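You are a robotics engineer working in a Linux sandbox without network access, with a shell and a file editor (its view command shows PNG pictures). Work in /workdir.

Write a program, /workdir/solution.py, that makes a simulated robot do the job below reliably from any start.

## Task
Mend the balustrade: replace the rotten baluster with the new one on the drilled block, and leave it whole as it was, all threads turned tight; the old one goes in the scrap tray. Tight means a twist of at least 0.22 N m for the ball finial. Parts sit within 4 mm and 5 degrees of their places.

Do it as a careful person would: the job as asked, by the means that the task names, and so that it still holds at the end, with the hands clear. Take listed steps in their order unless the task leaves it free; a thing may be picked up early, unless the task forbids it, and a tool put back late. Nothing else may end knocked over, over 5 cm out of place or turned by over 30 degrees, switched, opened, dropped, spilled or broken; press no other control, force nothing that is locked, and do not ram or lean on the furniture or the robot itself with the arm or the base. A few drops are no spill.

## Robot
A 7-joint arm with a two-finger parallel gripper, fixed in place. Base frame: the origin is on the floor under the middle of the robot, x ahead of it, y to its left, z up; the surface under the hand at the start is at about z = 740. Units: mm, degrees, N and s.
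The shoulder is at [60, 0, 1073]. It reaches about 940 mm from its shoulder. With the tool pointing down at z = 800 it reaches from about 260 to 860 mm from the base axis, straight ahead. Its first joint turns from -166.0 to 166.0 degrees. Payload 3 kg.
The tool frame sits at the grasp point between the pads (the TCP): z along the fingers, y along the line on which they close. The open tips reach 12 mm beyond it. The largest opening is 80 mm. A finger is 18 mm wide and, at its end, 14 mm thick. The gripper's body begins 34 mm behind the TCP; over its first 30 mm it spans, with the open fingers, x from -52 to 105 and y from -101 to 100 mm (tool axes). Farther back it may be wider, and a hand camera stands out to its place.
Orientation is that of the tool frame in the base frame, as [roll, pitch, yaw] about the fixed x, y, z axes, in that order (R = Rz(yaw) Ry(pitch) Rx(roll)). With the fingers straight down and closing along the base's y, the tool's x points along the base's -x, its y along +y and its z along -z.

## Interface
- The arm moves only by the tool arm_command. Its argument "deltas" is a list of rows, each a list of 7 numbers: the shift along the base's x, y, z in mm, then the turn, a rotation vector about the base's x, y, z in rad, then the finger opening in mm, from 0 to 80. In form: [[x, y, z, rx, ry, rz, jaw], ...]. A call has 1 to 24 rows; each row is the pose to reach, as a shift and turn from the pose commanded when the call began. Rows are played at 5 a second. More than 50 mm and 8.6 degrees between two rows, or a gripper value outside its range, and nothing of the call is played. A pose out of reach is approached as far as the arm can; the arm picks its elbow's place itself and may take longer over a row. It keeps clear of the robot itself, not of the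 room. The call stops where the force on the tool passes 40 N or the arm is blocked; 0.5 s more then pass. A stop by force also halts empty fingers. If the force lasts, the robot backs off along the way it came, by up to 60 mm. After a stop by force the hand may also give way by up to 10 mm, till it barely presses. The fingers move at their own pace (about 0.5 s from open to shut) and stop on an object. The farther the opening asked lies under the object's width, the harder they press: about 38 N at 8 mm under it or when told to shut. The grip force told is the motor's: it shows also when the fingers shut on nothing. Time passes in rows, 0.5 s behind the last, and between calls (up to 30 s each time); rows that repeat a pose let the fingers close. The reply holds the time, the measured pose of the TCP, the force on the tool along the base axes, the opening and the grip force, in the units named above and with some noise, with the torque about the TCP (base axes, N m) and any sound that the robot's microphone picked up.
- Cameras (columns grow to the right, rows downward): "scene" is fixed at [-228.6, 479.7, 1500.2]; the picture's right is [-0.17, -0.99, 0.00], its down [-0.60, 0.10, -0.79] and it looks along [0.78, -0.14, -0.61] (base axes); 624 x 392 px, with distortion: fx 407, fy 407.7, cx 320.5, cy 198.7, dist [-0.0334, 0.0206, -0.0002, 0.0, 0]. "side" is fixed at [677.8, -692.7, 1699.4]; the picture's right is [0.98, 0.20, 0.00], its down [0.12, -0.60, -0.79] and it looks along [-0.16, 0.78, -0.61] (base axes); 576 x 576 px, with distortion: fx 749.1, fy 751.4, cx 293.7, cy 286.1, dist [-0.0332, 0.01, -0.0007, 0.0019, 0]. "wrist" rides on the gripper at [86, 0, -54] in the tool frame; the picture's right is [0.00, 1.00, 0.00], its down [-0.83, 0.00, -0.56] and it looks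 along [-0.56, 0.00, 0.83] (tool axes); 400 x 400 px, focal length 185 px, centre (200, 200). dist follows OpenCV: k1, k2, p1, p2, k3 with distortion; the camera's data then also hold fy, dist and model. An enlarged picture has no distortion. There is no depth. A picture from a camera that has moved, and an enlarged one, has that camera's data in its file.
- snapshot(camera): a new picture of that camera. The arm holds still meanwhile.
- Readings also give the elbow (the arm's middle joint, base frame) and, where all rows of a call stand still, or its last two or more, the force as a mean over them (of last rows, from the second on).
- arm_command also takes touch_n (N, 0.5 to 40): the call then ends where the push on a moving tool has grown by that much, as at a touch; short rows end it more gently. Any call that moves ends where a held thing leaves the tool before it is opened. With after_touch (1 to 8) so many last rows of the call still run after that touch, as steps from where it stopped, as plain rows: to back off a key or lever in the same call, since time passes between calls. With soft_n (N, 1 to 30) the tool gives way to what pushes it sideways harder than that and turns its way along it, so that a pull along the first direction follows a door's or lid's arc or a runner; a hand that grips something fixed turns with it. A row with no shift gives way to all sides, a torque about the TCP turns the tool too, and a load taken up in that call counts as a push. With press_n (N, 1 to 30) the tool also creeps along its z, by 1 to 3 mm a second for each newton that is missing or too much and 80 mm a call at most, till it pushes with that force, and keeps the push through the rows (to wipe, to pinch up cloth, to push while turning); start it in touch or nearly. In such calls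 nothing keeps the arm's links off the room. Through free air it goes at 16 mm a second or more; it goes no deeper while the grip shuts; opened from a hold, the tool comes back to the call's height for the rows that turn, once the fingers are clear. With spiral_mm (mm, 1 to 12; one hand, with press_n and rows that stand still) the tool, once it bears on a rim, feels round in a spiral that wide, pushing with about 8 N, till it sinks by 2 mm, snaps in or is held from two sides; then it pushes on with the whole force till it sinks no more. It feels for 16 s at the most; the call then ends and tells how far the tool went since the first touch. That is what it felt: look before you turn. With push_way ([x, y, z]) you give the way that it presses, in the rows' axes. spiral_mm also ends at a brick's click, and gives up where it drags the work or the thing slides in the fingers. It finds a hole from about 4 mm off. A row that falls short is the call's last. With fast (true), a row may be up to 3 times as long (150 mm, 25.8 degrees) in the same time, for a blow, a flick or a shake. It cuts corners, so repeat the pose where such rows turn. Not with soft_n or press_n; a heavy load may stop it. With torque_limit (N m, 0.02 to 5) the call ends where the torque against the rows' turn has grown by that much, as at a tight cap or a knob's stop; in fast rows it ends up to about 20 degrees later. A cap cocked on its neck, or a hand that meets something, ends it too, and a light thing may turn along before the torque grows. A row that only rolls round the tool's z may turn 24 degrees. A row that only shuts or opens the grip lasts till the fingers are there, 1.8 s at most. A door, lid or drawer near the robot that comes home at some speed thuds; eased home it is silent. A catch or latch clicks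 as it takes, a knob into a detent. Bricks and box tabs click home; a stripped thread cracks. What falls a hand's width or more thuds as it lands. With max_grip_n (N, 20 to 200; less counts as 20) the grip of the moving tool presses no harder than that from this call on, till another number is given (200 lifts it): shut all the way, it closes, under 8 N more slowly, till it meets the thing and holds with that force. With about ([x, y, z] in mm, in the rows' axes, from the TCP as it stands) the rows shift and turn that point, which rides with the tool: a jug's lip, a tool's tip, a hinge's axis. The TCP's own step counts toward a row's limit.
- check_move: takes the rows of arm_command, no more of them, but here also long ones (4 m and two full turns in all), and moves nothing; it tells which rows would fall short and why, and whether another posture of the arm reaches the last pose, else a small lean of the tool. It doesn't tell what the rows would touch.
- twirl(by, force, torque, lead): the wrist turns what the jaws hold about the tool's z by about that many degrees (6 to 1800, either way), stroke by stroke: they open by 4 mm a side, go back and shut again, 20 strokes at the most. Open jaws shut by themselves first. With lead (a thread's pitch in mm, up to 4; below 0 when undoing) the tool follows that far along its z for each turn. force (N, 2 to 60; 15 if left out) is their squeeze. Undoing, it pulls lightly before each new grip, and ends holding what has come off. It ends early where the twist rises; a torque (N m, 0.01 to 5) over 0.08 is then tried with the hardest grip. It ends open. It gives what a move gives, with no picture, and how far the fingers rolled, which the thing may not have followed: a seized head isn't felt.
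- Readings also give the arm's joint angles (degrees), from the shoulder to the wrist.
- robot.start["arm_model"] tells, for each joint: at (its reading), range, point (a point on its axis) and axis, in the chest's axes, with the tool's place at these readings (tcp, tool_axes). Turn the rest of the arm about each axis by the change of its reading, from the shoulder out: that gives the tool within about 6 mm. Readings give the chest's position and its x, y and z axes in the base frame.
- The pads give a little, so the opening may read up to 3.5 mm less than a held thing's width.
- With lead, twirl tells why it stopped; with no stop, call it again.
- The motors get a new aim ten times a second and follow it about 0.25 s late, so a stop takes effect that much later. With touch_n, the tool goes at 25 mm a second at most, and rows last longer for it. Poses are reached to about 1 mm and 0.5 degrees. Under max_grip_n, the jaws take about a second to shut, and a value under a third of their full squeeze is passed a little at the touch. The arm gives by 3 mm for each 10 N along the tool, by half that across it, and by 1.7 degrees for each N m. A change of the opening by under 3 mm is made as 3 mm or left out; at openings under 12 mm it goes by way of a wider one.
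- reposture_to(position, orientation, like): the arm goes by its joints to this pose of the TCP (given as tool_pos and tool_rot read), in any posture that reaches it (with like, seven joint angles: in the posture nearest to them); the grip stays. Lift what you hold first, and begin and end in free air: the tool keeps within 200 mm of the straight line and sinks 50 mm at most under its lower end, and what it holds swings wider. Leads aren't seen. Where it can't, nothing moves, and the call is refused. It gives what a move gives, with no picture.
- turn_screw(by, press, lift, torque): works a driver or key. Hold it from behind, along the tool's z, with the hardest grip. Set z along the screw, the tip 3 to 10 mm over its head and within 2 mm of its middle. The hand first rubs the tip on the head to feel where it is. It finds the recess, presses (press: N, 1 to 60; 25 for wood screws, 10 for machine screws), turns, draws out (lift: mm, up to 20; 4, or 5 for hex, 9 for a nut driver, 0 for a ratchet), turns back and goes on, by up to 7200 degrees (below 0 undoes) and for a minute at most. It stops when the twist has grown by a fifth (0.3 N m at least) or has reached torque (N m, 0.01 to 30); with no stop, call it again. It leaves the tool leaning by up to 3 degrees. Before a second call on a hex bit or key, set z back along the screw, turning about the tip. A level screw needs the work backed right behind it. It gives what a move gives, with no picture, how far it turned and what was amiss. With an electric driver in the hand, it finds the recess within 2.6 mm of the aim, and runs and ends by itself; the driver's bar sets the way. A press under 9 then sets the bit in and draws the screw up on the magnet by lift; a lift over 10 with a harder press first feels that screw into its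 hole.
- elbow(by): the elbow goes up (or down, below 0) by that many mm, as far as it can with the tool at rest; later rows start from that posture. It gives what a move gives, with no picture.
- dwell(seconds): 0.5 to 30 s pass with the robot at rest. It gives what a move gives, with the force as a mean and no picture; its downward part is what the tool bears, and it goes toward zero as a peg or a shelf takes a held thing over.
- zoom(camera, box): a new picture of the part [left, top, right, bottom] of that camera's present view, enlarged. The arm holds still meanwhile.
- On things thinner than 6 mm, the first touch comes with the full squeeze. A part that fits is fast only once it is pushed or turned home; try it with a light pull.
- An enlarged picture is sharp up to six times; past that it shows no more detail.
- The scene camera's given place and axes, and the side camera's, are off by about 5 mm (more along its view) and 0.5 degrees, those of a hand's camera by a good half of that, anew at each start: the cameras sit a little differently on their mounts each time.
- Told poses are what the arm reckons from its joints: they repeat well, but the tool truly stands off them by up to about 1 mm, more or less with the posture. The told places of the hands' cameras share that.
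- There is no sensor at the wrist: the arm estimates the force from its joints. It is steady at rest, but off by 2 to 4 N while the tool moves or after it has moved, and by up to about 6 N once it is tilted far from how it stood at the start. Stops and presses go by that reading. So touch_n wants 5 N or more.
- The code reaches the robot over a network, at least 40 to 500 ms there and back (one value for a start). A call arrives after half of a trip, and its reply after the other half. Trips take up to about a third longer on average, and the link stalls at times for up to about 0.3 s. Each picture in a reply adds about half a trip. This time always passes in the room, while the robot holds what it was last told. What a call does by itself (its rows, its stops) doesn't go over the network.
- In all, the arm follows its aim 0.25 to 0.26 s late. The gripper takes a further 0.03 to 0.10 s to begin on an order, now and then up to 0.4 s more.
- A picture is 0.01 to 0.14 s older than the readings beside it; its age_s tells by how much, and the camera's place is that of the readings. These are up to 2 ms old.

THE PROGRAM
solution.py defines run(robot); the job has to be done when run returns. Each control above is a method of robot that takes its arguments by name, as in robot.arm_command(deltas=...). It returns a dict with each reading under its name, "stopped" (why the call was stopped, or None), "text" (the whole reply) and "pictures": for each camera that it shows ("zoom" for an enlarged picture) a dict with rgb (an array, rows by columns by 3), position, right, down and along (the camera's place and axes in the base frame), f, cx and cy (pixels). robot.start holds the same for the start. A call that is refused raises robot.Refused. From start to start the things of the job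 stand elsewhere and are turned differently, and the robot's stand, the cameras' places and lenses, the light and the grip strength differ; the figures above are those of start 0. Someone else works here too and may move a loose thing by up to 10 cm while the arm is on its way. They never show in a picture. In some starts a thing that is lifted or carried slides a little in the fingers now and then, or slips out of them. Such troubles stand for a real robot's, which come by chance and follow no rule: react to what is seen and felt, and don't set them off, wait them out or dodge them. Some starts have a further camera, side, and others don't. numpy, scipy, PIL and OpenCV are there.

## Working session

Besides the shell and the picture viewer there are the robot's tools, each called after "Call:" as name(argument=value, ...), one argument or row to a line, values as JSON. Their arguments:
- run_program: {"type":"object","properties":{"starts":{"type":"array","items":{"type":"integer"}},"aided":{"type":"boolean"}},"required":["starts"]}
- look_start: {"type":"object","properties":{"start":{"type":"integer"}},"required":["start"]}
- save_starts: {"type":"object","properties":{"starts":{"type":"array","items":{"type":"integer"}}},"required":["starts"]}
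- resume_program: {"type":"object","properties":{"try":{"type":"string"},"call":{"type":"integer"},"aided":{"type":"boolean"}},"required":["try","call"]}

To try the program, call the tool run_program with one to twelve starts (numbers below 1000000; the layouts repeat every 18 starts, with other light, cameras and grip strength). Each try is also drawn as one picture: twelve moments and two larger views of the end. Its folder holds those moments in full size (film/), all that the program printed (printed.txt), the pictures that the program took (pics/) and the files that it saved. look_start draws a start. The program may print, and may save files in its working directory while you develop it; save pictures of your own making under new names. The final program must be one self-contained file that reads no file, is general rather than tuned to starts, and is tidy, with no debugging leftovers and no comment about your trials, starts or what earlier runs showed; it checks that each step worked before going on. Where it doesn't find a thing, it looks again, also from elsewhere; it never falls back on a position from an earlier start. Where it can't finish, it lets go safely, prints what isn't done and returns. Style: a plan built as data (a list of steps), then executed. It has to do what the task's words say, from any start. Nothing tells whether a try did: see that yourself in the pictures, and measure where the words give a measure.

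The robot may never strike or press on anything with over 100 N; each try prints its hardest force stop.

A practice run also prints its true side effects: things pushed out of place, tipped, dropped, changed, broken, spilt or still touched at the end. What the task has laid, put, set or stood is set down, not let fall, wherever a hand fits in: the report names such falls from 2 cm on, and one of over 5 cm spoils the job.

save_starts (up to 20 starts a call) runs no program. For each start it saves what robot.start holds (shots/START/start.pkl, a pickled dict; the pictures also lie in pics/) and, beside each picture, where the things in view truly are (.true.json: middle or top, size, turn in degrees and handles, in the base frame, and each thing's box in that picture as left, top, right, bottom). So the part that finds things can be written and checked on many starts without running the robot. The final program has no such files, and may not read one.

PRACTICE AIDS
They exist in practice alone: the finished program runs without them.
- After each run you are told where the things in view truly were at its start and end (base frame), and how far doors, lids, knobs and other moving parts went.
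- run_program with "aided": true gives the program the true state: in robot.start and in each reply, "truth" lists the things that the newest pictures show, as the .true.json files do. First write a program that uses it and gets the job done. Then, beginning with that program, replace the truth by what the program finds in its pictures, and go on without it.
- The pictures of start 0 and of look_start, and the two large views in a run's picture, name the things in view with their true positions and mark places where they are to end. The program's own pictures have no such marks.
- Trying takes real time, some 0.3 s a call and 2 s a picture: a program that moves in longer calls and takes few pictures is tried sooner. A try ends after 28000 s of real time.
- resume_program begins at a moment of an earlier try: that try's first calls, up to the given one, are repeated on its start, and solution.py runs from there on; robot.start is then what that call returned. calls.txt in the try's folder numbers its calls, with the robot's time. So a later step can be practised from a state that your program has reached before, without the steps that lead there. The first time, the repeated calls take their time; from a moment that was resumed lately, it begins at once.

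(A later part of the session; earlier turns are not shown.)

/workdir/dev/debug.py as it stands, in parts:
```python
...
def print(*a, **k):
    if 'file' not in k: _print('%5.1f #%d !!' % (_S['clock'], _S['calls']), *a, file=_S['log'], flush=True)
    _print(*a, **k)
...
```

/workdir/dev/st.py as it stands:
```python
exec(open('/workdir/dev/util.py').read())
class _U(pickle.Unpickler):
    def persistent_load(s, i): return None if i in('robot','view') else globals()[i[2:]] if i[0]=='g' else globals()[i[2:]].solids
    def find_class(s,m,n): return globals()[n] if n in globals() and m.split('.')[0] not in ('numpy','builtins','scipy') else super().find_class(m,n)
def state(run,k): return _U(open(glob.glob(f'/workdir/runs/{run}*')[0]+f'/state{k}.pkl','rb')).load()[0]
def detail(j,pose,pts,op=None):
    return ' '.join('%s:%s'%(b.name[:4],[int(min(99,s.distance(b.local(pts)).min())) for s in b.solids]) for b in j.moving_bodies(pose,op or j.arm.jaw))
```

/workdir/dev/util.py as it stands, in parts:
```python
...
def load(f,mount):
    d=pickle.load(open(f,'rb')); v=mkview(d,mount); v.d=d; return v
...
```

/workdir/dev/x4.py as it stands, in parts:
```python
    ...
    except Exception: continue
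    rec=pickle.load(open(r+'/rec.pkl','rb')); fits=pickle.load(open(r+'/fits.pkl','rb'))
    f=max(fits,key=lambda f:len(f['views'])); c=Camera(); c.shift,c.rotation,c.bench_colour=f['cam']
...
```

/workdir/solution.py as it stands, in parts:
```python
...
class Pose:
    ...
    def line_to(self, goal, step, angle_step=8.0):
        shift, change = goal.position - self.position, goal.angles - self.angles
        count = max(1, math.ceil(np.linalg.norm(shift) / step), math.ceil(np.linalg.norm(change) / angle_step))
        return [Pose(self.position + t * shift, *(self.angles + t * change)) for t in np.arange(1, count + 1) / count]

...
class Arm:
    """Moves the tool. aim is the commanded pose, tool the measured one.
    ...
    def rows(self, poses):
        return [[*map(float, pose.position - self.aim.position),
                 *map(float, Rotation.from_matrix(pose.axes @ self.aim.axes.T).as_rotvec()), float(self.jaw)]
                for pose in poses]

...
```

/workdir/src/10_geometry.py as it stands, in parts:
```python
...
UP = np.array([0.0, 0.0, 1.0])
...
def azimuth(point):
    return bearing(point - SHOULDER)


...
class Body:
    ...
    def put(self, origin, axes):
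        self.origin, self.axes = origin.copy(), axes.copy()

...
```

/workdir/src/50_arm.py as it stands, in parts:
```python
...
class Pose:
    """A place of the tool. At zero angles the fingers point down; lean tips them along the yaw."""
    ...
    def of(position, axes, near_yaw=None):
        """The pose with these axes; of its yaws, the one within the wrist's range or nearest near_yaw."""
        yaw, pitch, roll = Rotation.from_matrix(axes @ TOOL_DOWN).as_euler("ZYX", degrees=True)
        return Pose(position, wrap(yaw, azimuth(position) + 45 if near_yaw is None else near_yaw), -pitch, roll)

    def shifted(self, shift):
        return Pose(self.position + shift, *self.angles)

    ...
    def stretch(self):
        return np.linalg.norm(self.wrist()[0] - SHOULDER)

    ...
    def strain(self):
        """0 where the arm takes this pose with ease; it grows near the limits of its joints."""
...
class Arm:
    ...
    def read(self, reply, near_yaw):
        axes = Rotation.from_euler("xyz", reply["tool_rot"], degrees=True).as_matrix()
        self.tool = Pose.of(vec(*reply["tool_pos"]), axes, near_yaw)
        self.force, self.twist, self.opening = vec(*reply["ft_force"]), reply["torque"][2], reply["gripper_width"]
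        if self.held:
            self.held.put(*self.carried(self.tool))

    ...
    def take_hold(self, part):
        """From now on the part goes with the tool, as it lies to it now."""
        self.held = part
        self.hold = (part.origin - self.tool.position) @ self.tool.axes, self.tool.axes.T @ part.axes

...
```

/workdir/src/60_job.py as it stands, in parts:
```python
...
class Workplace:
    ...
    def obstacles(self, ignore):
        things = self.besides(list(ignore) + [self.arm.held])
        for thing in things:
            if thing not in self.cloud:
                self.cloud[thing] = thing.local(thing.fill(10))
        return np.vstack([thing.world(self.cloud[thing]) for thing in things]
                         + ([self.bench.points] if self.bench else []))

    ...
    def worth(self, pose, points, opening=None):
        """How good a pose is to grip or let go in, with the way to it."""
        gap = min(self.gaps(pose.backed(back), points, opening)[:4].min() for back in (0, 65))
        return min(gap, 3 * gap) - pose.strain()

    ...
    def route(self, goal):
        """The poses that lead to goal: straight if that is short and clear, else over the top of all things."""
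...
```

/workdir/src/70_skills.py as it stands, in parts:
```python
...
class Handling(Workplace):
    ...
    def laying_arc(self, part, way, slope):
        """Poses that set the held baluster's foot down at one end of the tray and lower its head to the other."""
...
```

```bash
cd /workdir && cat src/30_vision.py src/40_search.py; cat dev/util.py; ls runs | tail -40
```

```text
# ---------------------------------------------------------------- pictures

def ramp(values, low, high):
    return np.clip((values - low) / (high - low), 0, 1).astype(np.float32)


class Camera:
    """How far a camera truly sits from its told place, in its own axes, and how it renders the bench."""

    def __init__(self):
        self.shift, self.rotation, self.bench_colour = np.zeros(3), np.eye(3), None

    def learn_bench(self, views):
        """The bench top is the large bluish green surface in front of the robot."""
        x, y = np.meshgrid(np.arange(-200, 1000, 10.0), np.arange(-900, 900, 10.0))
        plane = np.dstack([x, y, np.full_like(x, BENCH_Z)])
        near = np.abs(np.hypot(x, y) - 675) < 325
        colours = np.vstack([v.sample(v.colour, v.project(plane)[0])[near & v.shows(plane)] for v in views])
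        colours = colours[colours[:, 0] <= np.percentile(colours[:, 0], 85)]
        middle = np.median(colours[colours[:, 1] <= np.percentile(colours[:, 1], 15)], axis=0)
        for _ in range(5):
            middle = np.median(colours[(np.abs(colours - middle) < [0.8, 0.07, 0.1]).all(1)], axis=0)
        self.bench_colour = middle


class View:
    """One picture with its camera."""

    def __init__(self, picture, camera, hand):
        self.camera, self.hand, self.tints = camera, hand, {}
        self.told_eye = vec(*picture["position"])
        self.told_axes = Rotation.from_matrix(np.array([picture[k] for k in ("right", "down", "along")]).T).as_matrix()
        self.f, self.centre = float(picture["f"]), vec(picture["cx"], picture["cy"]) - 0.5
        self.rgb = np.ascontiguousarray(picture["rgb"], np.uint8)
        if picture.get("dist") is not None:
            lens, plain = (np.array([[self.f, 0, self.centre[0]], [0, fy, self.centre[1]], [0, 0, 1]])
                           for fy in (picture.get("fy", self.f), self.f))
            self.rgb = cv2.undistort(self.rgb, lens, np.array(picture["dist"], float), None, plain)
        r, g, b = np.log(cv2.GaussianBlur(self.rgb.astype(np.float32), (0, 0), 0.8) + 10).transpose(2, 0, 1)
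        self.colour = np.dstack([(r + g + b) / 3, r - g, g - b])
        self.size = vec(self.rgb.shape[1], self.rgb.shape[0])

    @property
    def eye(self):
        return self.told_eye + self.told_axes @ self.camera.shift

    @property
    def axes(self):
        return self.told_axes @ self.camera.rotation

    def project(self, points):
        local = (points - self.eye) @ self.axes
        depth = np.maximum(local[..., 2], 1e-3)
        return self.centre + self.f * local[..., :2] / depth[..., None], depth

    def shows(self, points, margin=2):
        pixels, depth = self.project(points)
        return (depth > 20) & np.all((pixels > margin) & (pixels < self.size - 1 - margin), -1)

    def sample(self, image, pixels):
        return cv2.remap(image, pixels.astype(np.float32), None, cv2.INTER_LINEAR, borderMode=cv2.BORDER_REPLICATE)

    def tint(self, name):
        """For each pixel, from 0 to 1, how much it looks like bench, wood, red plastic or grey wood."""
        if not self.tints:
            light, warm, yellow = (self.colour - self.camera.bench_colour).transpose(2, 0, 1)
            red = ramp(warm - yellow, 0.36, 0.5) * ramp(warm, 0.35, 0.5)
            bench = self.bench_mask(light, warm, yellow)
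            self.tints = {"bench": bench, "red": red, "wood": ramp(warm, 0.15, 0.36) * (1 - red),
                          "grey": ramp(warm, 0.4, 0.2) * (1 - bench)}
        return self.tints[name]

    def bench_mask(self, light, warm, yellow):
        """Plainly green pixels, and the worn patches that join them without a sharp edge."""
        calm = cv2.GaussianBlur(warm + 0.12 * np.maximum(light, 0), (0, 0), 1.2)
        loose = (calm < 0.22) & (np.abs(yellow - 0.02) < 0.12) & (light > -1.0) & (self.clear_of([]) > 0)
        plain = ndimage.binary_opening(loose & (calm < 0.1), np.ones((3, 3)))
        patches, count = ndimage.label(loose & (ndimage.gaussian_gradient_magnitude(light, 0.8) < 0.035))
        green = np.r_[0, ndimage.mean(plain, patches, np.arange(1, count + 1))] > 0.5
        return cv2.morphologyEx((plain | green[patches]).astype(np.float32), cv2.MORPH_CLOSE, np.ones((3, 3)))

    def clear_of(self, bodies):
        """0 where the gripper or one of the bodies covers the picture, 1 elsewhere."""
        mask = np.ones(self.rgb.shape[:2], np.float32)
        for body in bodies + self.hand:
            for solid in body.solids:
                pixels, depth = self.project(body.world(solid.fill(15)))
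                if (depth > 10).any():
                    cv2.fillConvexPoly(mask, cv2.convexHull(pixels[depth > 10].astype(np.int32)), 0)
        return mask

    def tint_at(self, name, points, clear):
        """A tint at a grid of points, and where the picture shows them."""
        pixels = self.project(points)[0]
        seen = self.shows(points) * self.sample(clear, pixels)
        return self.sample(self.tint(name), pixels) * seen, seen

    def outline(self, bodies, others):
        """The samples of the bodies' edges that this picture should show."""
        eye = self.eye
        spacing = max(2.0, 7 * np.linalg.norm(bodies[0].origin - eye) / self.f)
        rows = np.vstack([body.edges(eye, spacing) for body in bodies])
        rows = rows[self.shows(rows[:, :3], 4)]
        for body in bodies + others + self.hand:
            if len(rows):
                rows = rows[~body.blocks(rows[:, :3], eye)]
        return rows


class EdgeSearch:
    """How strong the picture's edges are across each sample of a model's outline."""

    STEPS = 48

    def __init__(self, view, rows, body, reach):
        points, self.weight = rows[:, :3], rows[:, 6]
        pixels, depth = view.project(points)
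        tangent = view.project(points + 0.1 * rows[:, 3:6])[0] - pixels
        tangent /= np.linalg.norm(tangent, axis=1, keepdims=True) + 1e-9
        normal = tangent[:, ::-1] * [1, -1]
        pixel = depth / view.f
        self.noise = np.hypot(0.15, 0.45 * pixel)
        self.step = np.maximum(reach / self.STEPS, pixel / 3)
        offsets = np.arange(-self.STEPS, self.STEPS + 1) * (self.step / pixel)[:, None]
        across = pixels[:, None] + offsets[..., None] * normal[:, None]
        gap = np.maximum(1.0, self.step / pixel)[:, None, None] * normal[:, None]
        change = sum(view.sample(view.colour, across + gap + k * tangent[:, None])
                     - view.sample(view.colour, across - gap + k * tangent[:, None]) for k in (-2, 0, 2)) / 3
        self.strength = np.linalg.norm(change * [1.0, 1.6, 1.0], axis=2)
        if body.tint == "wood":     # lines drawn on the bench are no edges of it
            self.strength *= 1 - np.minimum(*(view.sample(view.tint("bench"), across + k * gap) for k in (-4, 4)))

        local = (points - view.eye) @ view.axes
        by_local = np.c_[normal, -(normal * local[:, :2]).sum(1) / local[:, 2]]
        by_world = by_local @ view.axes.T
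        self.by_body = np.c_[by_world, np.cross(points - body.origin, by_world)]
        self.by_camera = -np.c_[by_local, np.cross(local, by_local)]

    def peaks(self, count=4):
        """The strongest edges across each sample: their offsets in mm and how much they count."""
        s = self.strength
        height = np.where((s[:, 1:-1] > s[:, :-2]) & (s[:, 1:-1] >= s[:, 2:]), s[:, 1:-1], 0)
        index = np.argsort(-height, axis=1)[:, :count]
        before, top, after = (np.take_along_axis(s, index + k, 1) for k in range(3))
        between = np.clip(0.5 * (before - after) / np.minimum(before - 2 * top + after, -1e-9), -1, 1)
        height = np.take_along_axis(height, index, 1)
        return (index + 1 + between - self.STEPS) * self.step[:, None], height ** 2 / (height ** 2 + 0.06 ** 2)

    def score(self, changes):
        """For each change of pose, how well the outline would lie on edges."""
        worth = ndimage.maximum_filter1d(self.strength / (self.strength + 0.12), 5, axis=1)
        worth -= worth.mean(1, keepdims=True)
        keep = np.arange(0, len(worth), 1 + len(worth) // 250)
        index = np.rint(changes @ self.by_body[keep].T / self.step[keep]).astype(int) + self.STEPS
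        return (worth[keep, np.clip(index, 0, 2 * self.STEPS)] * self.weight[keep]).sum(1)


def fit(views, bodies, others, spread, axes=np.eye(3), camera=None):
    """Move the bodies together until their outlines lie on the edges in the pictures.

    spread is how far the pose may be off: mm along the axes, then degrees about them. With camera,
    that camera's seat is corrected too. Returns the share of the outline that was seen, counted
    for the direction in which it holds the bodies worst.
    """
    lead, others = bodies[0], [b for b in others if b not in bodies]
    sigma = np.r_[spread[:3], np.radians(spread[3:]), (3.0,) * 3, (0.006,) * 3] + 1e-7
    if camera is None:
        sigma[6:] = 1e-7
    frame = np.kron(np.eye(2), axes)
    extent = np.linalg.norm(lead.fill(200) - lead.origin, axis=1).max()
    widest = max(3.0, 1.3 * (sigma[:3].max() + extent * sigma[3:6].max()))
    total = np.zeros(12)
    for stage, reach in enumerate((widest, min(widest, 5.0), 3.0, 2.0)):
        outlines = [(view, view.outline(bodies, others)) for view in views]
        searches = [EdgeSearch(view, rows, lead, reach) for view, rows in outlines if len(rows) > 5]
        if not searches:
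            return 0.0
        change = np.zeros(12)
        if stage == 0:
            random, width = np.random.default_rng(0), sigma[:6]
            for _ in range(4):
                tried = change[:6] + np.vstack([np.zeros(6), random.uniform(-1, 1, (2500, 6))]) * width
                change[:6] = tried[np.argmax(sum(s.score(tried @ frame.T) for s in searches))]
                width = width * 0.45
        slopes = np.vstack([np.c_[s.by_body @ frame, s.by_camera * (camera is not None)] for s in searches])
        offsets, worth = (np.vstack(x) for x in zip(*(s.peaks() for s in searches)))
        noise, weight = (np.concatenate([getattr(s, k) for s in searches]) for k in ("noise", "weight"))
        for blur in np.geomspace(reach / 3, reach / 12, 8):
            miss = offsets - (slopes @ change)[:, None]
            share = worth * np.exp(-0.5 * miss ** 2 / (blur ** 2 + 2 * noise[:, None] ** 2))
            share /= share.sum(1, keepdims=True) + 0.15
            w = 0.2 * weight / noise ** 2
            normal = (slopes.T * (w * share.sum(1))) @ slopes + np.diag(sigma ** -2.0)
            pull = slopes.T @ (w * (share * offsets).sum(1)) - total / sigma ** 2
            change = sigma * np.linalg.solve(normal * np.outer(sigma, sigma), pull * sigma)
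        total += change
        motion = frame @ change[:6]
        move_together(bodies, lead.origin.copy(), motion[:3], turn(motion[3:]))
        if camera is not None:
            camera.shift = camera.shift + camera.rotation @ change[6:9]
            camera.rotation = camera.rotation @ turn(change[9:])
    on_edge = ((np.abs(miss) < 0.3 + 2 * noise[:, None]) & (worth > 0.3)).any(1)
    holds = weight[:, None] * (slopes[:, :3] @ axes.T @ lead.axes) ** 2
    return min(on_edge @ weight / (weight.sum() + 3), ((on_edge @ holds + 4) / (holds.sum(0) + 5)).min())


def level_grid(middle, reach, cell, z):
    """Points at height z on a square grid about middle; the first index runs along x."""
    steps = np.arange(-round(reach / cell), round(reach / cell) + 1) * cell
    x, y = np.meshgrid(middle[0] + steps, middle[1] + steps, indexing="ij")
    return np.dstack([x, y, np.full_like(x, z)])


def likely_places(views, bodies, others, reach, turns, count):
    """Shifts and turns on the level that put the bodies on their tint, and their surroundings off it."""
    lead, random, cell = bodies[0], np.random.default_rng(0), 5.0 if reach > 200 else 3.0
    inside = np.vstack([body.fill(7) for body in bodies if body.tint == lead.tint]) - lead.origin
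    around = inside[random.integers(len(inside), size=2000)] + [15 * heading(a) for a in random.uniform(0, 360, 2000)]
    around = around[cKDTree(inside).query(around)[0] > 11][:80]
    points = np.vstack([inside[random.integers(len(inside), size=120)], around])
    weights = np.r_[np.full(120, 1 / 120), np.full(len(around), -0.7 / len(around))]
    heights = np.round((lead.origin[2] + points[:, 2]) / 8) * 8
    rim, half = int(np.hypot(points[:, 0], points[:, 1]).max() / cell) + 2, round(reach / cell)
    levels, masks = {}, [cv2.erode(view.clear_of(others), np.ones((5, 5))) for view in views]
    for z in set(heights):
        grid = level_grid(lead.origin, (half + rim) * cell, cell, z)
        tint, seen = np.sum([view.tint_at(lead.tint, grid, mask) for view, mask in zip(views, masks)], axis=0)
        levels[z] = ((tint + 0.06) / (seen + 0.3)).astype(np.float32)
    scores = np.zeros((len(turns), 2 * half + 1, 2 * half + 1), np.float32)
    for score, angle in zip(scores, turns):
        corners = np.rint(points @ yawed(angle).T / cell).astype(int) + rim
        for (i, j, _), z, weight in zip(corners, heights, weights):
            score += np.float32(weight) * levels[z][i:i + 2 * half + 1, j:j + 2 * half + 1]
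    away = np.linalg.norm((level_grid(lead.origin, half * cell, cell, 0) - SHOULDER)[..., :2], axis=2)
    scores[:, (away < 200) | (away > 1000)] = -1
    places, apart = [], round(20 / cell)
    for _ in range(count):
        k, i, j = np.unravel_index(np.argmax(scores), scores.shape)
        places.append((float(scores[k, i, j]), vec(i - half, j - half, 0) * cell, turns[k]))
        scores[max(k - 2, 0):k + 3, max(i - apart, 0):i + apart + 1, max(j - apart, 0):j + apart + 1] = -1
    return [place for place in places if place[0] > max(0.15, 0.6 * places[0][0])]


def tint_share(views, body, others, name):
    """How much of what the pictures show of a body has this tint."""
    total = np.array([0.0, 3.0])
    for view in views:
        points = body.fill(6)
        points = points[::1 + len(points) // 300]
        for other in others:
            points = points[~other.blocks(points, view.eye)] if other is not body else points
        if len(points):
            inner = view.clear_of([]) * cv2.erode(view.clear_of([]) - view.clear_of([body]), np.ones((3, 3)))
            total += np.sum(view.tint_at(name, points[None], inner), axis=(1, 2))
    return total[0] / total[1]


def search(views, bodies, others, reach, turns, count=5):
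    """Put the bodies where they match the pictures best. Returns the share of their outline seen there."""
    start = [body.pose() for body in bodies]
    best = (0.0, 0.0, start)
    for score, shift, angle in likely_places(views, bodies, others, reach, turns, count):
        move_together(bodies, start[0][0], shift, yawed(angle))
        seen = fit(views, bodies, others, (8, 8, 0, 0, 0, 6 if len(turns) > 1 else 0))
        best = max(best, (seen + score, seen, [body.pose() for body in bodies]), key=lambda b: b[0])
        for body, pose in zip(bodies, start):
            body.put(*pose)
    for body, pose in zip(bodies, best[2]):
        body.put(*pose)
    return best[1]


def fit_held(view, part, others, tool_axes):
    """Fit a part that may have slid down between the fingers or swung about their line. Returns the share seen."""
    (origin, axes), line, found = part.pose(), tool_axes[:, 1], []
    for swung in (0, -4, 4, -14, 14, -28, 28):
        for slid, play in ((0, 1), (3, 2), (7, 2), (11, 2), (15, 2), (20, 3)):
            part.put(origin - slid * UP, turn(math.radians(swung) * line) @ axes)
            seen = fit([view], [part], others, (1 + play, 0.5, play, 0.3, play + abs(swung) / 4, 0.3), tool_axes)
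            change = (np.linalg.norm(part.origin - origin) + 0.5 * angle_between(part.axes[:, 2], axes[:, 2])
                      + 10 * angle_between(part.axes @ axes.T @ line, line))
            found.append((seen + 0.5 * tint_share([view], part, [], part.tint) - 0.004 * change, seen, part.pose()))
        _, seen, pose = max(found, key=lambda entry: entry[0])
        if seen > 0.75 and swung > 0:
            break
    part.put(*pose)
    return seen


class Bench:
    """Where the bench top is free, and how high the things on it stand that have no model."""

    MIDDLE, REACH, CELL, TALL = vec(250, 0, 0), 850.0, 10.0, 270.0

    def __init__(self, views, known, z):
        self.z = z
        self.grid = level_grid(self.MIDDLE, self.REACH, self.CELL, z)
        # The bright hand tints the picture near it, so that part counts half.
        masks = [(view.clear_of([]) + cv2.erode(view.clear_of([]), np.ones((131, 41)))) / 2 for view in views]
        height = np.full(self.grid.shape[:2], self.TALL)
        for level in np.arange(self.TALL - 15, -1, -15):
            open_air = [view.tint_at("bench", self.grid + level * UP, mask)[0] for view, mask in zip(views, masks)]
            height[np.sum(open_air, axis=0) > 0.9] = level
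        patches, _ = ndimage.label(ndimage.binary_opening(height == 0, np.ones((5, 5))))
        large = (np.bincount(patches.ravel()) > 150)[patches] & (patches > 0)
        top = cv2.fillConvexPoly(np.zeros(large.shape, np.uint8), cv2.convexHull(np.argwhere(large)[:, ::-1]), 1) > 0
        height[self.distance_to(known) < 30] = 0
        height = ndimage.grey_opening(height, 2)
        self.room = ndimage.distance_transform_edt(top & (height == 0)) * self.CELL
        radius = np.linalg.norm(self.grid[..., :2] - SHOULDER[:2], axis=2)
        beyond = top[self.cells(SHOULDER + 0.85 * (self.grid - SHOULDER))] & (radius > 760)
        height[(ndimage.distance_transform_edt(top) < 3) & ~beyond | (radius > 1000)] = 0
        self.height = height
        flank = ndimage.minimum_filter(height, 3)
        self.points = np.vstack([(self.grid + level * UP)[(height >= level) & (flank < level + 15)]
                                 for level in np.arange(15, self.TALL + 1, 15)])

    def cells(self, points):
        index = np.rint((points[..., :2] - self.grid[0, 0, :2]) / self.CELL).astype(int)
        return tuple(np.moveaxis(np.clip(index, 0, len(self.grid) - 1), -1, 0))

    def distance_to(self, bodies):
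        """For each cell, how far it lies from the ground that the bodies cover."""
        open_ground = np.ones(self.grid.shape[:2], bool)
        for body in bodies:
            open_ground[self.cells(body.fill(7))] = False
        return ndimage.distance_transform_edt(open_ground) * self.CELL
import glob,pickle,sys,json
src=''.join(open(f).read() for f in sorted(glob.glob('/workdir/src/[1-9]*.py')))
exec(compile(src,'solution','exec'))
np.set_printoptions(precision=2,suppress=True,linewidth=200)
def mkview(d,cam): return View(d['pic'],cam,[hand_in_view(d['p'],d['R'],d['w'])] if d['camera']=='wrist' else [])
def load(f,mount):
    d=pickle.load(open(f,'rb')); v=mkview(d,mount); v.d=d; return v
def draw(v,bodies,others=[],k=2,crop=None):
    im=cv2.resize(v.rgb[...,::-1],None,fx=k,fy=k,interpolation=cv2.INTER_CUBIC)
    rows=v.outline(bodies,[o for o in others if o not in bodies]); px=(v.project(rows[:,:3])[0]+.5)*k-.5
    for p,w in zip(px,rows[:,6]): cv2.circle(im,(int(p[0]*16),int(p[1]*16)),16,(0,255,0) if w==1 else (255,0,255),-1,cv2.LINE_AA,4)
    return im
def sheet(ims,cols,out='/workdir/dev/m.png'):
    h=max(i.shape[0] for i in ims); w=max(i.shape[1] for i in ims)
    rows=(len(ims)+cols-1)//cols; M=np.zeros((rows*h,cols*w,3),np.uint8)
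    for i,im in enumerate(ims): M[i//cols*h:i//cols*h+im.shape[0],i%cols*w:i%cols*w+im.shape[1]]=im
    cv2.imwrite(out,M)
def assembly(x,y,yaw):
    s=Body('sill',SILL,(x,y,740),yawed(yaw)); A=s.axes
    return [s,Body('dr',DRILLED_RAIL,s.world((0,0,173)),A),Body('hr',HANDRAIL,s.world((0,0,191)),A)]+[Body('b',BALUSTER,s.world((x,0,101)),A) for x in SOCKET_X]+[Body('f',FINIAL,s.world((x,0,202+FINIAL_FOOT)),A) for x in STUD_X]
004_start17
005_start17
006_start7
007_start7
008_start7
009_start7
010_start7
011_start7
012_start7
013_start0
013_start13
014_start0
015_start0
015_start13
015_start5
016_start0
017_start0
018_start0
019_start0
020_start0
021_start0
021_start3
022_start0
022_start1
022_start2
022_start4
022_start6
022_start7
023_start1
023_start10
023_start11
023_start5
023_start8
023_start9
024_start12
024_start13
024_start14
024_start15
024_start16
024_start17
```

```bash
cd /workdir && d=$(ls -d runs/024_start14*); grep -n '== 7' $d/log.txt; awk '/== 7/{f=1} f' $d/log.txt | grep -v search | cut -c1-190 | head -60
```

```text
182:346.4 #152 == 7 lay the rotten baluster in the tray
206:386.1 #173 == 7 lay the rotten baluster in the tray
230:428.2 #195 == 7 lay the rotten baluster in the tray
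346.4 #152 == 7 lay the rotten baluster in the tray
349.1 #153    travel<reach_for<take 6  [506.9 240.7 955.6] F [1.2 0.6 1.9] Tz 0.03 w 42.6  
349.1 #154 fit44 confirm<locate v25 sill 5 0.92 [534.7 241.9 739.1] yaw 4.5 tilt 0.0 d [ 0.1  0.1 -0.1] true [535.0, 242.0, 846.0] 4.0 0
349.1 #154 fit45 confirm<locate v25 rotten baluster 1 0.87 [507.8 239.8 840. ] yaw 4.5 tilt 0.2 d [ 0.   0.  -0.1] true [508.0, 240.0, 841.0] 5.0 0
350.6 #155    travel<reach_for<take 2  [507.3 240.3 932.4] F [ 1.1 -0.6  2.3] Tz 0.14 w 42.6  
353.5 #156    reach_for<take<scrap 9 {'touch_n': 8} [507.5 239.9 890.9] F [-0.1  0.   2.2] Tz 0.09 w 42.6  
353.5 #157 fit46 confirm<reach_for v26 rotten baluster 1 0.95 [507.7 239.8 839.6] yaw 4.5 tilt 0.1 d [-0.1 -0.  -0.5] true [508.0, 240.0, 841.0] 5.0 0
354.7 #158    move<reach_for<take 1  [507.5 240.  891. ] F [-0.3  0.   2.2] Tz 0.09 w 42.6  
355.7 #159    shut_on<take<scrap 1 {'max_grip_n': 200} [506.9 240.1 890.3] F [ 0.1 -0.4  2.8] Tz 0.22 w 24.4  
358.0 #160    pull<lift<take 7 {'touch_n': 9} [506.9 240.2 917. ] F [ 1.2  0.2 -1.7] Tz -0.12 w 24.4  
363.0 #161    travel<look_from_above<lay_in_tray 17  [ 266.8  368.6 1179.7] F [0.6 0.7 0.4] Tz 0.0 w 24.4  
363.0 #162 fit47 confirm<locate v27 tray 1 0.66 [324.5 468.9 738.6] yaw 135.2 tilt 0.0 d [ 2.9  4.8 -1.5] true [324.0, 465.0, 755.0] -45.0 0
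363.0 #163 fit48 check_hold<lay_in_tray v28 rotten baluster 1 0.95 [ 263.8  362.2 1129.5] yaw -3.4 tilt 8.1 d [ 0.7 -0.4  0.1] true [264.0, 363.0, 1131.0] -3.0 8
366.6 #164    travel<lay_in_tray<scrap 21  [ 283.5  395.  1112.2] F [-0.3  0.6  1.9] Tz 0.04 w 24.4  
366.6 #164 !! lay the rotten baluster in the tray: the arm was stopped (the pose was not reached)
372.3 #165    travel<set_down<recover 24  [ 758.7 -147.  1154.5] F [0.  0.9 0.7] Tz 0.09 w 24.4  
375.7 #166    travel<set_down<recover 14  [ 779.4 -189.9  923.7] F [-0.3 -0.3  0.8] Tz 0.21 w 24.4  
375.7 #167 fit49 check_hold<set_down v29 rotten baluster 1 0.96 [ 778.5 -189.6  873. ] yaw 42.0 tilt 0.4 d [-1.2  0.4 -0.1] true [779.0, -189.0, 875.0] 42.0 0
377.6 #168    move<set_down<recover 1  [ 781.2 -190.6  918.5] F [-0.4  1.   3.1] Tz 0.05 w 24.4  
381.0 #169    set_down<recover<attempt 10 {'touch_n': 6} [ 780.5 -190.7  866.7] F [0.7 0.9 2.4] Tz 0.08 w 24.4  
382.1 #170    let_go<release<set_down 1  [ 780.5 -190.7  866.7] F [1.5 0.2 1. ] Tz 0.16 w 42.3  
383.5 #171    move<release<set_down 4  [ 780.9 -190.4  912.3] F [-0.5  0.7 -0.3] Tz -0.07 w 42.3  
384.6 #172    recover<attempt<<genexpr> 1  [ 780.9 -190.6  912. ] F [-0.6  0.8 -0.3] Tz -0.08 w 60.5  
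386.1 #173    move<recover<attempt 4  [ 781.4 -190.6  956.3] F [ 1.1  0.  -0.7] Tz 0.04 w 60.5  
386.1 #173 == 7 lay the rotten baluster in the tray
387.3 #174    travel<reach_for<take 2  [ 779.3 -190.5  934.4] F [0.1 0.6 1.2] Tz 0.06 w 42.3  
387.3 #175 fit50 confirm<locate v30 rotten baluster 1 0.76 [ 780.4 -187.4  817.6] yaw 42.0 tilt 0.0 d [0.9 3.  0.1] true [781.0, -188.0, 818.0] 42.0 2
388.7 #176    travel<reach_for<take 2  [ 779.7 -187.7  910.9] F [-0.5  0.1  1.2] Tz -0.04 w 42.3  
391.6 #177    reach_for<take<scrap 9 {'touch_n': 8} [ 779.8 -187.8  868.7] F [ 2.2 -0.5  3.6] Tz 0.01 w 42.3  
391.6 #178 fit51 confirm<reach_for v31 rotten baluster 1 0.92 [ 780.1 -187.4  816.7] yaw 42.0 tilt 0.6 d [-0.3 -0.  -0.9] true [781.0, -188.0, 818.0] 42.0 2
392.7 #179    move<reach_for<take 1  [ 779.9 -187.4  868. ] F [ 1.8 -0.5  3.9] Tz 0.2 w 42.3  
393.8 #180    shut_on<take<scrap 1 {'max_grip_n': 200} [ 780.7 -187.   868.4] F [0.7 0.1 2.8] Tz -0.01 w 24.2  
395.6 #181    pull<lift<take 5 {'touch_n': 9} [ 779.9 -187.   881.8] F [ 1.1  0.7 -1. ] Tz -0.2 w 24.2  
401.8 #182    travel<look_from_above<lay_in_tray 24  [ 471.2  315.5 1173. ] F [-0.1 -0.4 -0.4] Tz 0.12 w 24.2  
404.8 #183    travel<look_from_above<lay_in_tray 8  [ 269.9  373.3 1180. ] F [0.2 0.  0.2] Tz -0.02 w 24.2  
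404.8 #184 fit52 confirm<locate v32 tray 1 0.86 [324.3 468.8 737. ] yaw 135.1 tilt 0.0 d [-0.2 -0.1 -1.5] true [324.0, 465.0, 755.0] -45.0 0
404.8 #185 fit53 check_hold<lay_in_tray v33 rotten baluster 1 0.95 [ 265.7  366.  1128.6] yaw 6.8 tilt 9.5 d [-0.2 -1.  -0.3] true [266.0, 367.0, 1130.0] 7.0 10
408.3 #186    travel<lay_in_tray<scrap 21  [ 285.1  398.9 1110.2] F [-0.2 -1.2  3.5] Tz 0.15 w 24.2  
408.3 #186 !! lay the rotten baluster in the tray: the arm was stopped (the pose was not reached)
414.1 #187    travel<set_down<recover 24  [ 748.6  -70.1 1155.8] F [ 1.5 -0.2  1. ] Tz 0.05 w 24.2  
418.0 #188    travel<set_down<recover 16  [ 780.5 -189.8  924.5] F [-0.7  0.9  2. ] Tz 0.22 w 24.2  
418.0 #189 fit54 check_hold<set_down v34 rotten baluster 1 0.94 [ 779.7 -192.   872.1] yaw -128.4 tilt 0.3 d [-0.6 -2.1 -0.3] true [781.0, -191.0, 874.0] -128.0 0
419.8 #190    move<set_down<recover 1  [ 780.9 -187.7  920.4] F [ 0.  -1.2  2.2] Tz 0.24 w 24.2  
423.1 #191    set_down<recover<attempt 10 {'touch_n': 6} [ 780.8 -187.8  868.3] F [ 0.  -0.4  3.1] Tz 0.22 w 24.2  
424.2 #192    let_go<release<set_down 1  [ 780.9 -187.8  868.2] F [-0.1 -0.5  3.2] Tz 0.2 w 42.1  
425.7 #193    move<release<set_down 4  [ 780.6 -186.1  913. ] F [-0.2  0.6 -0.4] Tz -0.05 w 42.1  
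426.8 #194    recover<attempt<<genexpr> 1  [ 780.6 -186.2  912.9] F [-0.3  0.7 -0.3] Tz -0.05 w 60.3  
428.2 #195    move<recover<attempt 4  [ 780.2 -184.8  958.2] F [-0.2  0.2 -0.6] Tz -0.08 w 60.3  
428.2 #195 == 7 lay the rotten baluster in the tray
433.5 #196    travel<reach_for<take 22  [ 780.1 -190.2  933.9] F [0.4 0.6 1.5] Tz 0.08 w 42.1  
433.5 #197 fit55 confirm<locate v35 rotten baluster 1 0.93 [ 780.4 -188.6  817.2] yaw -128.4 tilt 0.0 d [ 0.4  1.3 -0.3] true [781.0, -188.0, 818.0] -128.0 0
434.9 #198    travel<reach_for<take 2  [ 780.  -188.5  910.1] F [1.2 0.  3. ] Tz 0.27 w 42.1  
437.8 #199    reach_for<take<scrap 9 {'touch_n': 8} [ 780.5 -188.6  868.2] F [0.5 0.  1.7] Tz 0.03 w 42.1  
437.8 #200 fit56 confirm<reach_for v36 rotten baluster 1 0.92 [ 780.4 -188.2  816.5] yaw -128.4 tilt 0.2 d [-0.1  0.4 -0.7] true [781.0, -188.0, 818.0] -128.0 0
438.9 #201    move<reach_for<take 1  [ 780.1 -187.6  867.4] F [ 0.7 -1.   2.5] Tz 0.1 w 42.1  
440.0 #202    shut_on<take<scrap 1 {'max_grip_n': 200} [ 780.  -187.7  867.3] F [ 0.  -1.2  2.7] Tz 0.09 w 24.4  
441.7 #203    pull<lift<take 5 {'touch_n': 9} [ 780.5 -187.8  881.6] F [ 1.5 -0.7 -1.2] Tz -0.09 w 24.4  
447.2 #204    travel<look_from_above<lay_in_tray 24  [ 469.4  315.3 1173.1] F [ 0.  -0.3  0.9] Tz -0.01 w 24.4  
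449.5 #205    travel<look_from_above<lay_in_tray 8  [ 269.3  372.2 1180.4] F [1.2 1.1 1. ] Tz 0.17 w 24.4  
449.5 #206 fit57 confirm<locate v37 tray 1 0.86 [324.5 469.2 736. ] yaw 135.1 tilt 0.0 d [ 0.2  0.3 -1. ] true [324.0, 465.0, 755.0] -45.0 0
```

```bash
cd /workdir && d=$(ls -d runs/024_start14*); ls $d; grep -n -A3 '^164\b\|^ *164' $d/calls.txt | cut -c1-900 | head; sed -n '160,168p' $d/calls.txt | cut -c1-600; python3 - <<'E'
exec(open('/workdir/dev/st.py').read())
import pickle
d=pickle.load(open('/workdir/shots/0/start.pkl','rb')) if os.path.exists('/workdir/shots/0/start.pkl') else None
E
python3 -c "
import pickle,glob
f=sorted(glob.glob('/workdir/shots/*/start.pkl'))[0]; print(f)
d=pickle.load(open(f,'rb')); print(d.keys()); print(d['arm_model'])"
```

```text
calls.txt
film
film.png
fits.pkl
log.txt
pics
printed.txt
rec.pkl
solution.py
state2.pkl
state3.pkl
state4.pkl
state5.pkl
state6.pkl
state7.pkl
164:164 366.6 s arm_command
165-165 372.3 s arm_command
166-166 375.7 s arm_command
167-167 375.9 s zoom
160 358.0 s arm_command
161 363.0 s arm_command
162 363.2 s zoom
163 363.5 s zoom
164 366.6 s arm_command
165 372.3 s arm_command
166 375.7 s arm_command
167 375.9 s zoom
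168 377.6 s arm_command
/workdir/shots/0/start.pkl
dict_keys(['stopped', 'text', 'clock', 'tool_pos', 'tool_rot', 'ft_force', 'torque', 'gripper_width', 'gripper_force', 'joint angles', 'elbow', 'chest position', 'chest axes', 'pictures', 'arm_model'])
{'at': [6.61, -23.92, 3.62, 120.04, 1.49, 83.87, 9.73], 'range': [[-164.0, 164.0], [-99.0, 99.0], [-164.0, 164.0], [6.0, 174.0], [-164.0, 164.0], [-33.0, 179.0], [-209.0, 119.0]], 'point': [[60.0, 0.0, 0.0], [60.0, 0.0, 0.0], [-67.3, -14.7, 288.9], [6.9, -0.9, 322.2], [391.5, 67.4, 363.0], [391.5, 67.4, 363.0], [478.2, 82.3, 256.0]], 'axis': [[0.0, 0.0, 1.0], [-0.1151, 0.9934, 0.0], [-0.4027, -0.0467, 0.9141], [-0.1722, 0.9847, -0.0256], [0.9798, 0.1686, -0.1073], [-0.1695, 0.9855, 0.0002], [-0.0006, 0.0001, -1.0]], 'slides': [False, False, False, False, False, False, False], 'tcp': [478.1, 82.4, 156.0], 'tool_axes': [[-1.0, -0.0005, 0.0006], [-0.0005, 1.0, 0.0001], [-0.0006, 0.0001, -1.0]]}Traceback (most recent call last):
  File "<stdin>", line 3, in <module>
NameError: name 'os' is not defined. Did you forget to import 'os'?
```

```bash
cd /workdir && cat > dev/x5.py <<'E'
exec(open('/workdir/dev/st.py').read())
fits=pickle.load(open(glob.glob('/workdir/runs/024_start14')[0]+'/fits.pkl','rb'))
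rec=pickle.load(open(glob.glob('/workdir/runs/024_start14')[0]+'/rec.pkl','rb'))
j=state('024_start14',7); arm=j.arm
r=rec[28]; arm.tool=arm.aim=Pose.of(r['p'],r['R']); print(arm.tool.position,arm.tool.angles, azimuth(arm.tool.position))
part=j.parts['rotten baluster']; part.base=None; part.put(*fits[48]['after'][0]); j.tray.put(*fits[47]['after'][0]); arm.take_hold(part); arm.jaw=15
points=j.obstacles([j.tray])
for c in [(way, slope) for way in (1, -1) for slope in (-40, 40, -30, 30)]:
    arc=j.laying_arc(part,*c)
    print(c,[round(j.worth(p,points)) for p in arc[::-3]],arc[0].position,arc[0].angles,round(azimuth(arc[0].position)),[round(p.strain()) for p in arc[::-3]])
choice = max([(way, slope) for way in (1, -1) for slope in (-40, 40, -30, 30)], key=lambda c: min(j.worth(pose, points) for pose in j.laying_arc(part, *c)[::-3]))
for p in j.route(j.laying_arc(part,*choice)[0].shifted(45*UP)): print(p.position,p.angles,round(p.strain()),round(p.stretch()))
E
python3 dev/x5.py
```

```text
[ 266.8  368.6 1179.7] [60.4 -7.9  0.2] 60.70575415195779
(1, -40) [-154, -166, -164, -154] [328.95 473.41 842.73] [ 45.19 -39.84   0.  ] 60 [0, 0, 0, 0]
(1, 40) [-154, -167, -166, -157] [328.95 473.41 842.73] [225.19  40.16   0.  ] 60 [0, 0, 0, 0]
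(1, -30) [-154, -116, -63, 0] [316.06 460.43 855.54] [ 45.19 -29.84   0.  ] 61 [0, 0, 0, 0]
(1, 30) [-154, -117, -65, -8] [316.06 460.43 855.54] [225.19  30.16   0.  ] 61 [0, 0, 0, 0]
(-1, -40) [-14, -23, -39, -54] [319.96 464.36 842.73] [225.19 -39.84   0.  ] 61 [46, 63, 79, 94]
(-1, 40) [-18, -34, -46, -56] [319.96 464.36 842.73] [45.19 40.16  0.  ] 61 [46, 64, 80, 96]
(-1, -30) [-14, 3, 13, 17] [332.86 477.34 855.54] [225.19 -29.84   0.  ] 60 [46, 37, 27, 23]
(-1, 30) [-18, -6, 12, 16] [332.86 477.34 855.54] [45.19 30.16  0.  ] 60 [46, 38, 28, 24]
[ 269.95  373.78 1166.41] [68.25 -8.94  0.19] 0 487
[ 273.09  378.96 1153.11] [76.09 -9.99  0.18] 0 486
[ 276.24  384.13 1139.82] [ 83.94 -11.03   0.17] 0 484
[ 279.38  389.31 1126.53] [ 91.79 -12.08   0.16] 0 482
[ 282.53  394.49 1113.23] [ 99.63 -13.12   0.15] 0 479
[ 285.67  399.67 1099.94] [107.48 -14.17   0.14] 0 475
[ 288.82  404.85 1086.65] [115.33 -15.21   0.13] 0 471
[ 291.97  410.03 1073.35] [123.18 -16.26   0.12] 0 465
[ 295.11  415.2  1060.06] [131.02 -17.3    0.11] 0 458
[ 298.26  420.38 1046.77] [138.87 -18.35   0.1 ] 0 450
[ 301.4   425.56 1033.47] [146.72 -19.39   0.1 ] 0 441
[ 304.55  430.74 1020.18] [154.56 -20.44   0.09] 0 432
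[ 307.69  435.92 1006.89] [162.41 -21.48   0.08] 0 422
[310.84 441.09 993.59] [170.26 -22.53   0.07] 0 412
[313.99 446.27 980.3 ] [178.1  -23.57   0.06] 0 403
[317.13 451.45 967.01] [185.95 -24.62   0.05] 0 394
[320.28 456.63 953.71] [193.8  -25.66   0.04] 0 386
[323.42 461.81 940.42] [201.65 -26.71   0.03] 0 380
[326.57 466.99 927.13] [209.49 -27.75   0.02] 5 376
[329.71 472.16 913.83] [217.34 -28.8    0.01] 11 374
[332.86 477.34 900.54] [225.19 -29.84   0.  ] 16 375
```

```bash
cd /workdir && cat src/[1-9]*.py > solution.py && cat >> solution.py <<'E'

def run(robot):
    np.set_printoptions(precision=1, suppress=True)
    r=robot.dwell(seconds=0.5)
    robot.start.update(r)
    arm=Arm(robot); arm.jaw=15
    print(r['text'])
    poses=arm.aim.line_to(Pose((332.86,477.34,900.54),225.19,-29.84),20)
    print(robot.check_move(deltas=arm.rows(poses))['text'])
    r=robot.arm_command(deltas=arm.rows(poses))
    print(r['text'])
E
```

```text
(no output)
```

Call:
resume_program(
  try="024_start14",
  call=163,
  aided=true,
)

```text
start 14: the program ran to its end; ended at 367 s after 3 calls; force stops 0; side effects: grille rotten is still touched; picture: runs/025_start14/film.png
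truly, at the start (base frame, mm): balustrade sill middle [536.0, 243.0, 846.0], turned 4.0 degrees; baluster middle [456.0, 237.0, 841.0], turned 4.0 degrees; baluster middle [675.0, -28.0, 829.0], turned -70.0 degrees; baluster middle [563.0, 245.0, 841.0], turned 4.0 degrees; baluster middle [617.0, 249.0, 841.0], turned 4.0 degrees; drilled rail middle [536.0, 243.0, 913.0], turned 4.0 degrees; handrail middle [536.0, 243.0, 931.0], turned 4.0 degrees; ball finial middle [402.0, 233.0, 965.0], turned 4.0 degrees; ball finial middle [671.0, 253.0, 965.0], turned 4.0 degrees; rotten baluster middle [509.0, 241.0, 841.0], turned 4.0 degrees; drilled block middle [675.0, -28.0, 752.0], turned -70.0 degrees
truly, at the end (base frame, mm): balustrade sill middle [535.0, 242.0, 846.0], turned 4.0 degrees; baluster middle [454.0, 236.0, 841.0], turned 4.0 degrees; baluster middle [675.0, -28.0, 829.0], turned -70.0 degrees; baluster middle [562.0, 245.0, 841.0], turned 5.0 degrees; baluster middle [616.0, 249.0, 841.0], turned 5.0 degrees; drilled rail middle [240.0, 592.0, 747.0], turned 43.0 degrees; handrail middle [800.0, 91.0, 751.0], turned 177.0 degrees; ball finial middle [540.0, 51.0, 763.0], turned 51.0 degrees; ball finial middle [160.0, 410.0, 763.0], turned 80.0 degrees; rotten baluster middle [285.0, 385.0, 1064.0], turned 36.0 degrees; scrap tray top [324.0, 465.0, 744.0], turned -45.0 degrees; scrap tray middle [324.0, 465.0, 755.0], turned -45.0 degrees
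clock: 364.7
tool_pos: [266.8, 368.5, 1179.8]
tool_rot: [179.8, -7.9, -119.6]
ft_force: [0.8, 0.5, 0.5]
mean force: [0.69, 0.55, 0.46]
torque: [0.04, 0.15, 0.0]
gripper_width: 24.4
gripper_force: 34.2
joint angles: [-51.6, -88.2, 48.2, 114.1, 59.6, 131.0, -59.4]
elbow: [-87.0, 284.0, 1138.1]
chest position: [0.1, -0.2, 1073.0]
chest axes: [[1.0, 0.0, 0.0], [0.0, 1.0, 0.0], [0.0, 0.0, 1.0]]
would fall short: row 6, 7, 8, 9, 10, 11, 12, 13, 14, 15, 16, 17, 18, 19, 20, 21 (row 6: the arm would meet the robot's body; short by 14.0 mm and 7.0 degrees; another posture of the arm reaches the last pose)
clock: 366.8
tool_pos: [283.1, 395.3, 1112.2]
tool_rot: [-179.9, -13.2, -80.0]
ft_force: [-0.5, -0.5, 2.5]
torque: [0.14, -0.03, 0.08]
gripper_width: 24.4
gripper_force: 33.6
joint angles: [-51.1, -98.8, 53.6, 116.2, 64.9, 125.8, -96.9]
elbow: [-89.0, 289.8, 1073.1]
out of reach, approached as far as the arm can: row 6 (row 6: the arm would meet the robot's body; short by 14.0 mm and 7.0 degrees)
joints allow a turn about the tool's z of: [210.0, 0.0]
chest position: [0.1, -0.2, 1073.0]
chest axes: [[1.0, 0.0, 0.0], [0.0, 1.0, 0.0], [0.0, 0.0, 1.0]]
```

```bash
cd /workdir && cat src/[1-9]*.py > solution.py && cat >> solution.py <<'E'

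def run(robot):
    np.set_printoptions(precision=1, suppress=True)
    def show(r): print(r['clock'], r['tool_pos'], r['tool_rot'], r['joint angles'], r['elbow'], r['stopped'], [l for l in r['text'].split('\n') if not l.startswith(('clock','tool_','ft_','torque','gripper','joint angles','elbow:','chest','mean'))])
    r=robot.elbow(by=300); show(r)
    r=robot.elbow(by=100); show(r)
    robot.start.update(r)
    arm=Arm(robot); arm.jaw=15
    poses=arm.aim.line_to(Pose((332.86,477.34,900.54),225.19,-29.84),20)
    print(robot.check_move(deltas=arm.rows(poses))['text'])
    r=robot.arm_command(deltas=arm.rows(poses)); show(r)
    r=robot.elbow(by=300); show(r)
E
```

```text
(no output)
```

Call:
resume_program(
  try="024_start14",
  call=163,
  aided=true,
)

```text
start 14: the program ran to its end; ended at 369 s after 5 calls; force stops 0; side effects: grille rotten is still touched; picture: runs/026_start14/film.png
truly, at the start (base frame, mm): balustrade sill middle [536.0, 243.0, 846.0], turned 4.0 degrees; baluster middle [456.0, 237.0, 841.0], turned 4.0 degrees; baluster middle [675.0, -28.0, 829.0], turned -70.0 degrees; baluster middle [563.0, 245.0, 841.0], turned 4.0 degrees; baluster middle [617.0, 249.0, 841.0], turned 4.0 degrees; drilled rail middle [536.0, 243.0, 913.0], turned 4.0 degrees; handrail middle [536.0, 243.0, 931.0], turned 4.0 degrees; ball finial middle [402.0, 233.0, 965.0], turned 4.0 degrees; ball finial middle [671.0, 253.0, 965.0], turned 4.0 degrees; rotten baluster middle [509.0, 241.0, 841.0], turned 4.0 degrees; drilled block middle [675.0, -28.0, 752.0], turned -70.0 degrees
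truly, at the end (base frame, mm): balustrade sill middle [535.0, 242.0, 846.0], turned 4.0 degrees; baluster middle [454.0, 236.0, 841.0], turned 4.0 degrees; baluster middle [675.0, -28.0, 829.0], turned -70.0 degrees; baluster middle [562.0, 245.0, 841.0], turned 5.0 degrees; baluster middle [616.0, 249.0, 841.0], turned 5.0 degrees; drilled rail middle [240.0, 592.0, 747.0], turned 43.0 degrees; handrail middle [800.0, 91.0, 751.0], turned 177.0 degrees; ball finial middle [540.0, 51.0, 763.0], turned 51.0 degrees; ball finial middle [160.0, 410.0, 763.0], turned 80.0 degrees; rotten baluster middle [285.0, 384.0, 1065.0], turned 36.0 degrees; scrap tray top [324.0, 465.0, 744.0], turned -45.0 degrees; scrap tray middle [324.0, 465.0, 755.0], turned -45.0 degrees
364.5 [266.9, 368.6, 1179.7] [179.8, -7.9, -119.6] [-51.6, -88.2, 48.2, 114.1, 59.6, 131.0, -59.4] [-87.0, 284.0, 1138.0] None ['out of reach, approached as far as the arm can: row 1']
365.5 [266.9, 368.6, 1179.7] [179.8, -7.9, -119.6] [-51.6, -88.2, 48.2, 114.1, 59.6, 131.0, -59.4] [-87.0, 284.0, 1138.0] None ['out of reach, approached as far as the arm can: row 1']
would fall short: row 6, 7, 8, 9, 10, 11, 12, 13, 14, 15, 16, 17, 18, 19, 20, 21 (row 6: the arm would meet the robot's body; short by 14.0 mm and 7.0 degrees; another posture of the arm reaches the last pose)
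367.5 [283.2, 394.4, 1112.5] [-180.0, -13.0, -80.1] [-51.2, -98.8, 53.5, 116.3, 65.0, 126.0, -97.0] [-89.0, 290.9, 1073.0] None ["out of reach, approached as far as the arm can: row 6 (row 6: the arm would meet the robot's body; short by 14.0 mm and 7.0 degrees)", "joints allow a turn about the tool's z of: [210.0, 0.0]"]
368.5 [283.2, 394.4, 1112.5] [-180.0, -13.0, -79.6] [-51.0, -98.8, 53.5, 116.4, 65.0, 125.9, -97.4] [-89.2, 290.0, 1073.0] None ['out of reach, approached as far as the arm can: row 1']
```

```bash
cd /workdir && cat src/[1-9]*.py > solution.py && cat >> solution.py <<'E'

def run(robot):
    np.set_printoptions(precision=1, suppress=True)
    def show(r): print(r['clock'], r['tool_pos'], r['tool_rot'], r['joint angles'], r['elbow'], r['stopped'], [l for l in r['text'].split('\n') if not l.startswith(('clock','tool_','ft_','torque','gripper','joint angles','elbow:','chest','mean'))])
    for by in (20,40,80,-20):
        r=robot.elbow(by=by); show(r)
    r=robot.reposture_to(position=r['tool_pos'], orientation=r['tool_rot'], like=[60,-20,0,120,0,90,0]); show(r)
    robot.start.update(r)
    arm=Arm(robot); arm.jaw=15
    poses=arm.aim.line_to(Pose((332.86,477.34,900.54),225.19,-29.84),20)
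    print(robot.check_move(deltas=arm.rows(poses))['text'])
    r=robot.arm_command(deltas=arm.rows(poses)); show(r)
    for by in (20,40,80,-20):
        r=robot.elbow(by=by); show(r)
E
```

```text
(no output)
```

Call:
resume_program(
  try="024_start14",
  call=163,
)

```text
start 14: the program crashed; ended at 368 s after 5 calls; force stops 0; side effects: grille rotten is still touched; picture: runs/027_start14/film.png
truly, at the start (base frame, mm): balustrade sill middle [536.0, 243.0, 846.0], turned 4.0 degrees; baluster middle [456.0, 237.0, 841.0], turned 4.0 degrees; baluster middle [675.0, -28.0, 829.0], turned -70.0 degrees; baluster middle [563.0, 245.0, 841.0], turned 4.0 degrees; baluster middle [617.0, 249.0, 841.0], turned 4.0 degrees; drilled rail middle [536.0, 243.0, 913.0], turned 4.0 degrees; handrail middle [536.0, 243.0, 931.0], turned 4.0 degrees; ball finial middle [402.0, 233.0, 965.0], turned 4.0 degrees; ball finial middle [671.0, 253.0, 965.0], turned 4.0 degrees; rotten baluster middle [509.0, 241.0, 841.0], turned 4.0 degrees; drilled block middle [675.0, -28.0, 752.0], turned -70.0 degrees
truly, at the end (base frame, mm): balustrade sill middle [535.0, 242.0, 846.0], turned 4.0 degrees; baluster middle [454.0, 236.0, 841.0], turned 4.0 degrees; baluster middle [675.0, -28.0, 829.0], turned -70.0 degrees; baluster middle [562.0, 245.0, 841.0], turned 5.0 degrees; baluster middle [616.0, 249.0, 841.0], turned 5.0 degrees; drilled rail middle [240.0, 592.0, 747.0], turned 43.0 degrees; handrail middle [800.0, 91.0, 751.0], turned 177.0 degrees; ball finial middle [540.0, 51.0, 763.0], turned 51.0 degrees; ball finial middle [160.0, 410.0, 763.0], turned 80.0 degrees; rotten baluster middle [265.0, 363.0, 1131.0], turned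 -3.0 degrees; scrap tray top [324.0, 465.0, 744.0], turned -45.0 degrees; scrap tray middle [324.0, 465.0, 755.0], turned -45.0 degrees
364.5 [266.9, 368.6, 1179.7] [179.8, -7.9, -119.6] [-51.6, -88.2, 48.2, 114.1, 59.6, 131.0, -59.4] [-87.0, 284.0, 1138.0] None []
365.5 [266.9, 368.6, 1179.7] [179.8, -7.9, -119.6] [-51.6, -88.2, 48.2, 114.1, 59.6, 131.0, -59.4] [-87.0, 284.0, 1138.0] None ['out of reach, approached as far as the arm can: row 1']
366.4 [266.9, 368.6, 1179.7] [179.8, -7.9, -119.6] [-51.6, -88.2, 48.2, 114.1, 59.6, 131.0, -59.4] [-87.0, 284.0, 1138.0] None ['out of reach, approached as far as the arm can: row 1']
367.5 [267.9, 368.8, 1179.8] [179.8, -7.9, -119.7] [-56.5, -92.9, 45.1, 113.3, 62.5, 136.1, -62.4] [-67.1, 297.9, 1114.9] None []
Traceback (most recent call last):
  File "solution.py", line 1612, in run
    r=robot.reposture_to(position=r['tool_pos'], orientation=r['tool_rot'], like=[60,-20,0,120,0,90,0]); show(r)
Refused: it found no way there; nothing moved
```

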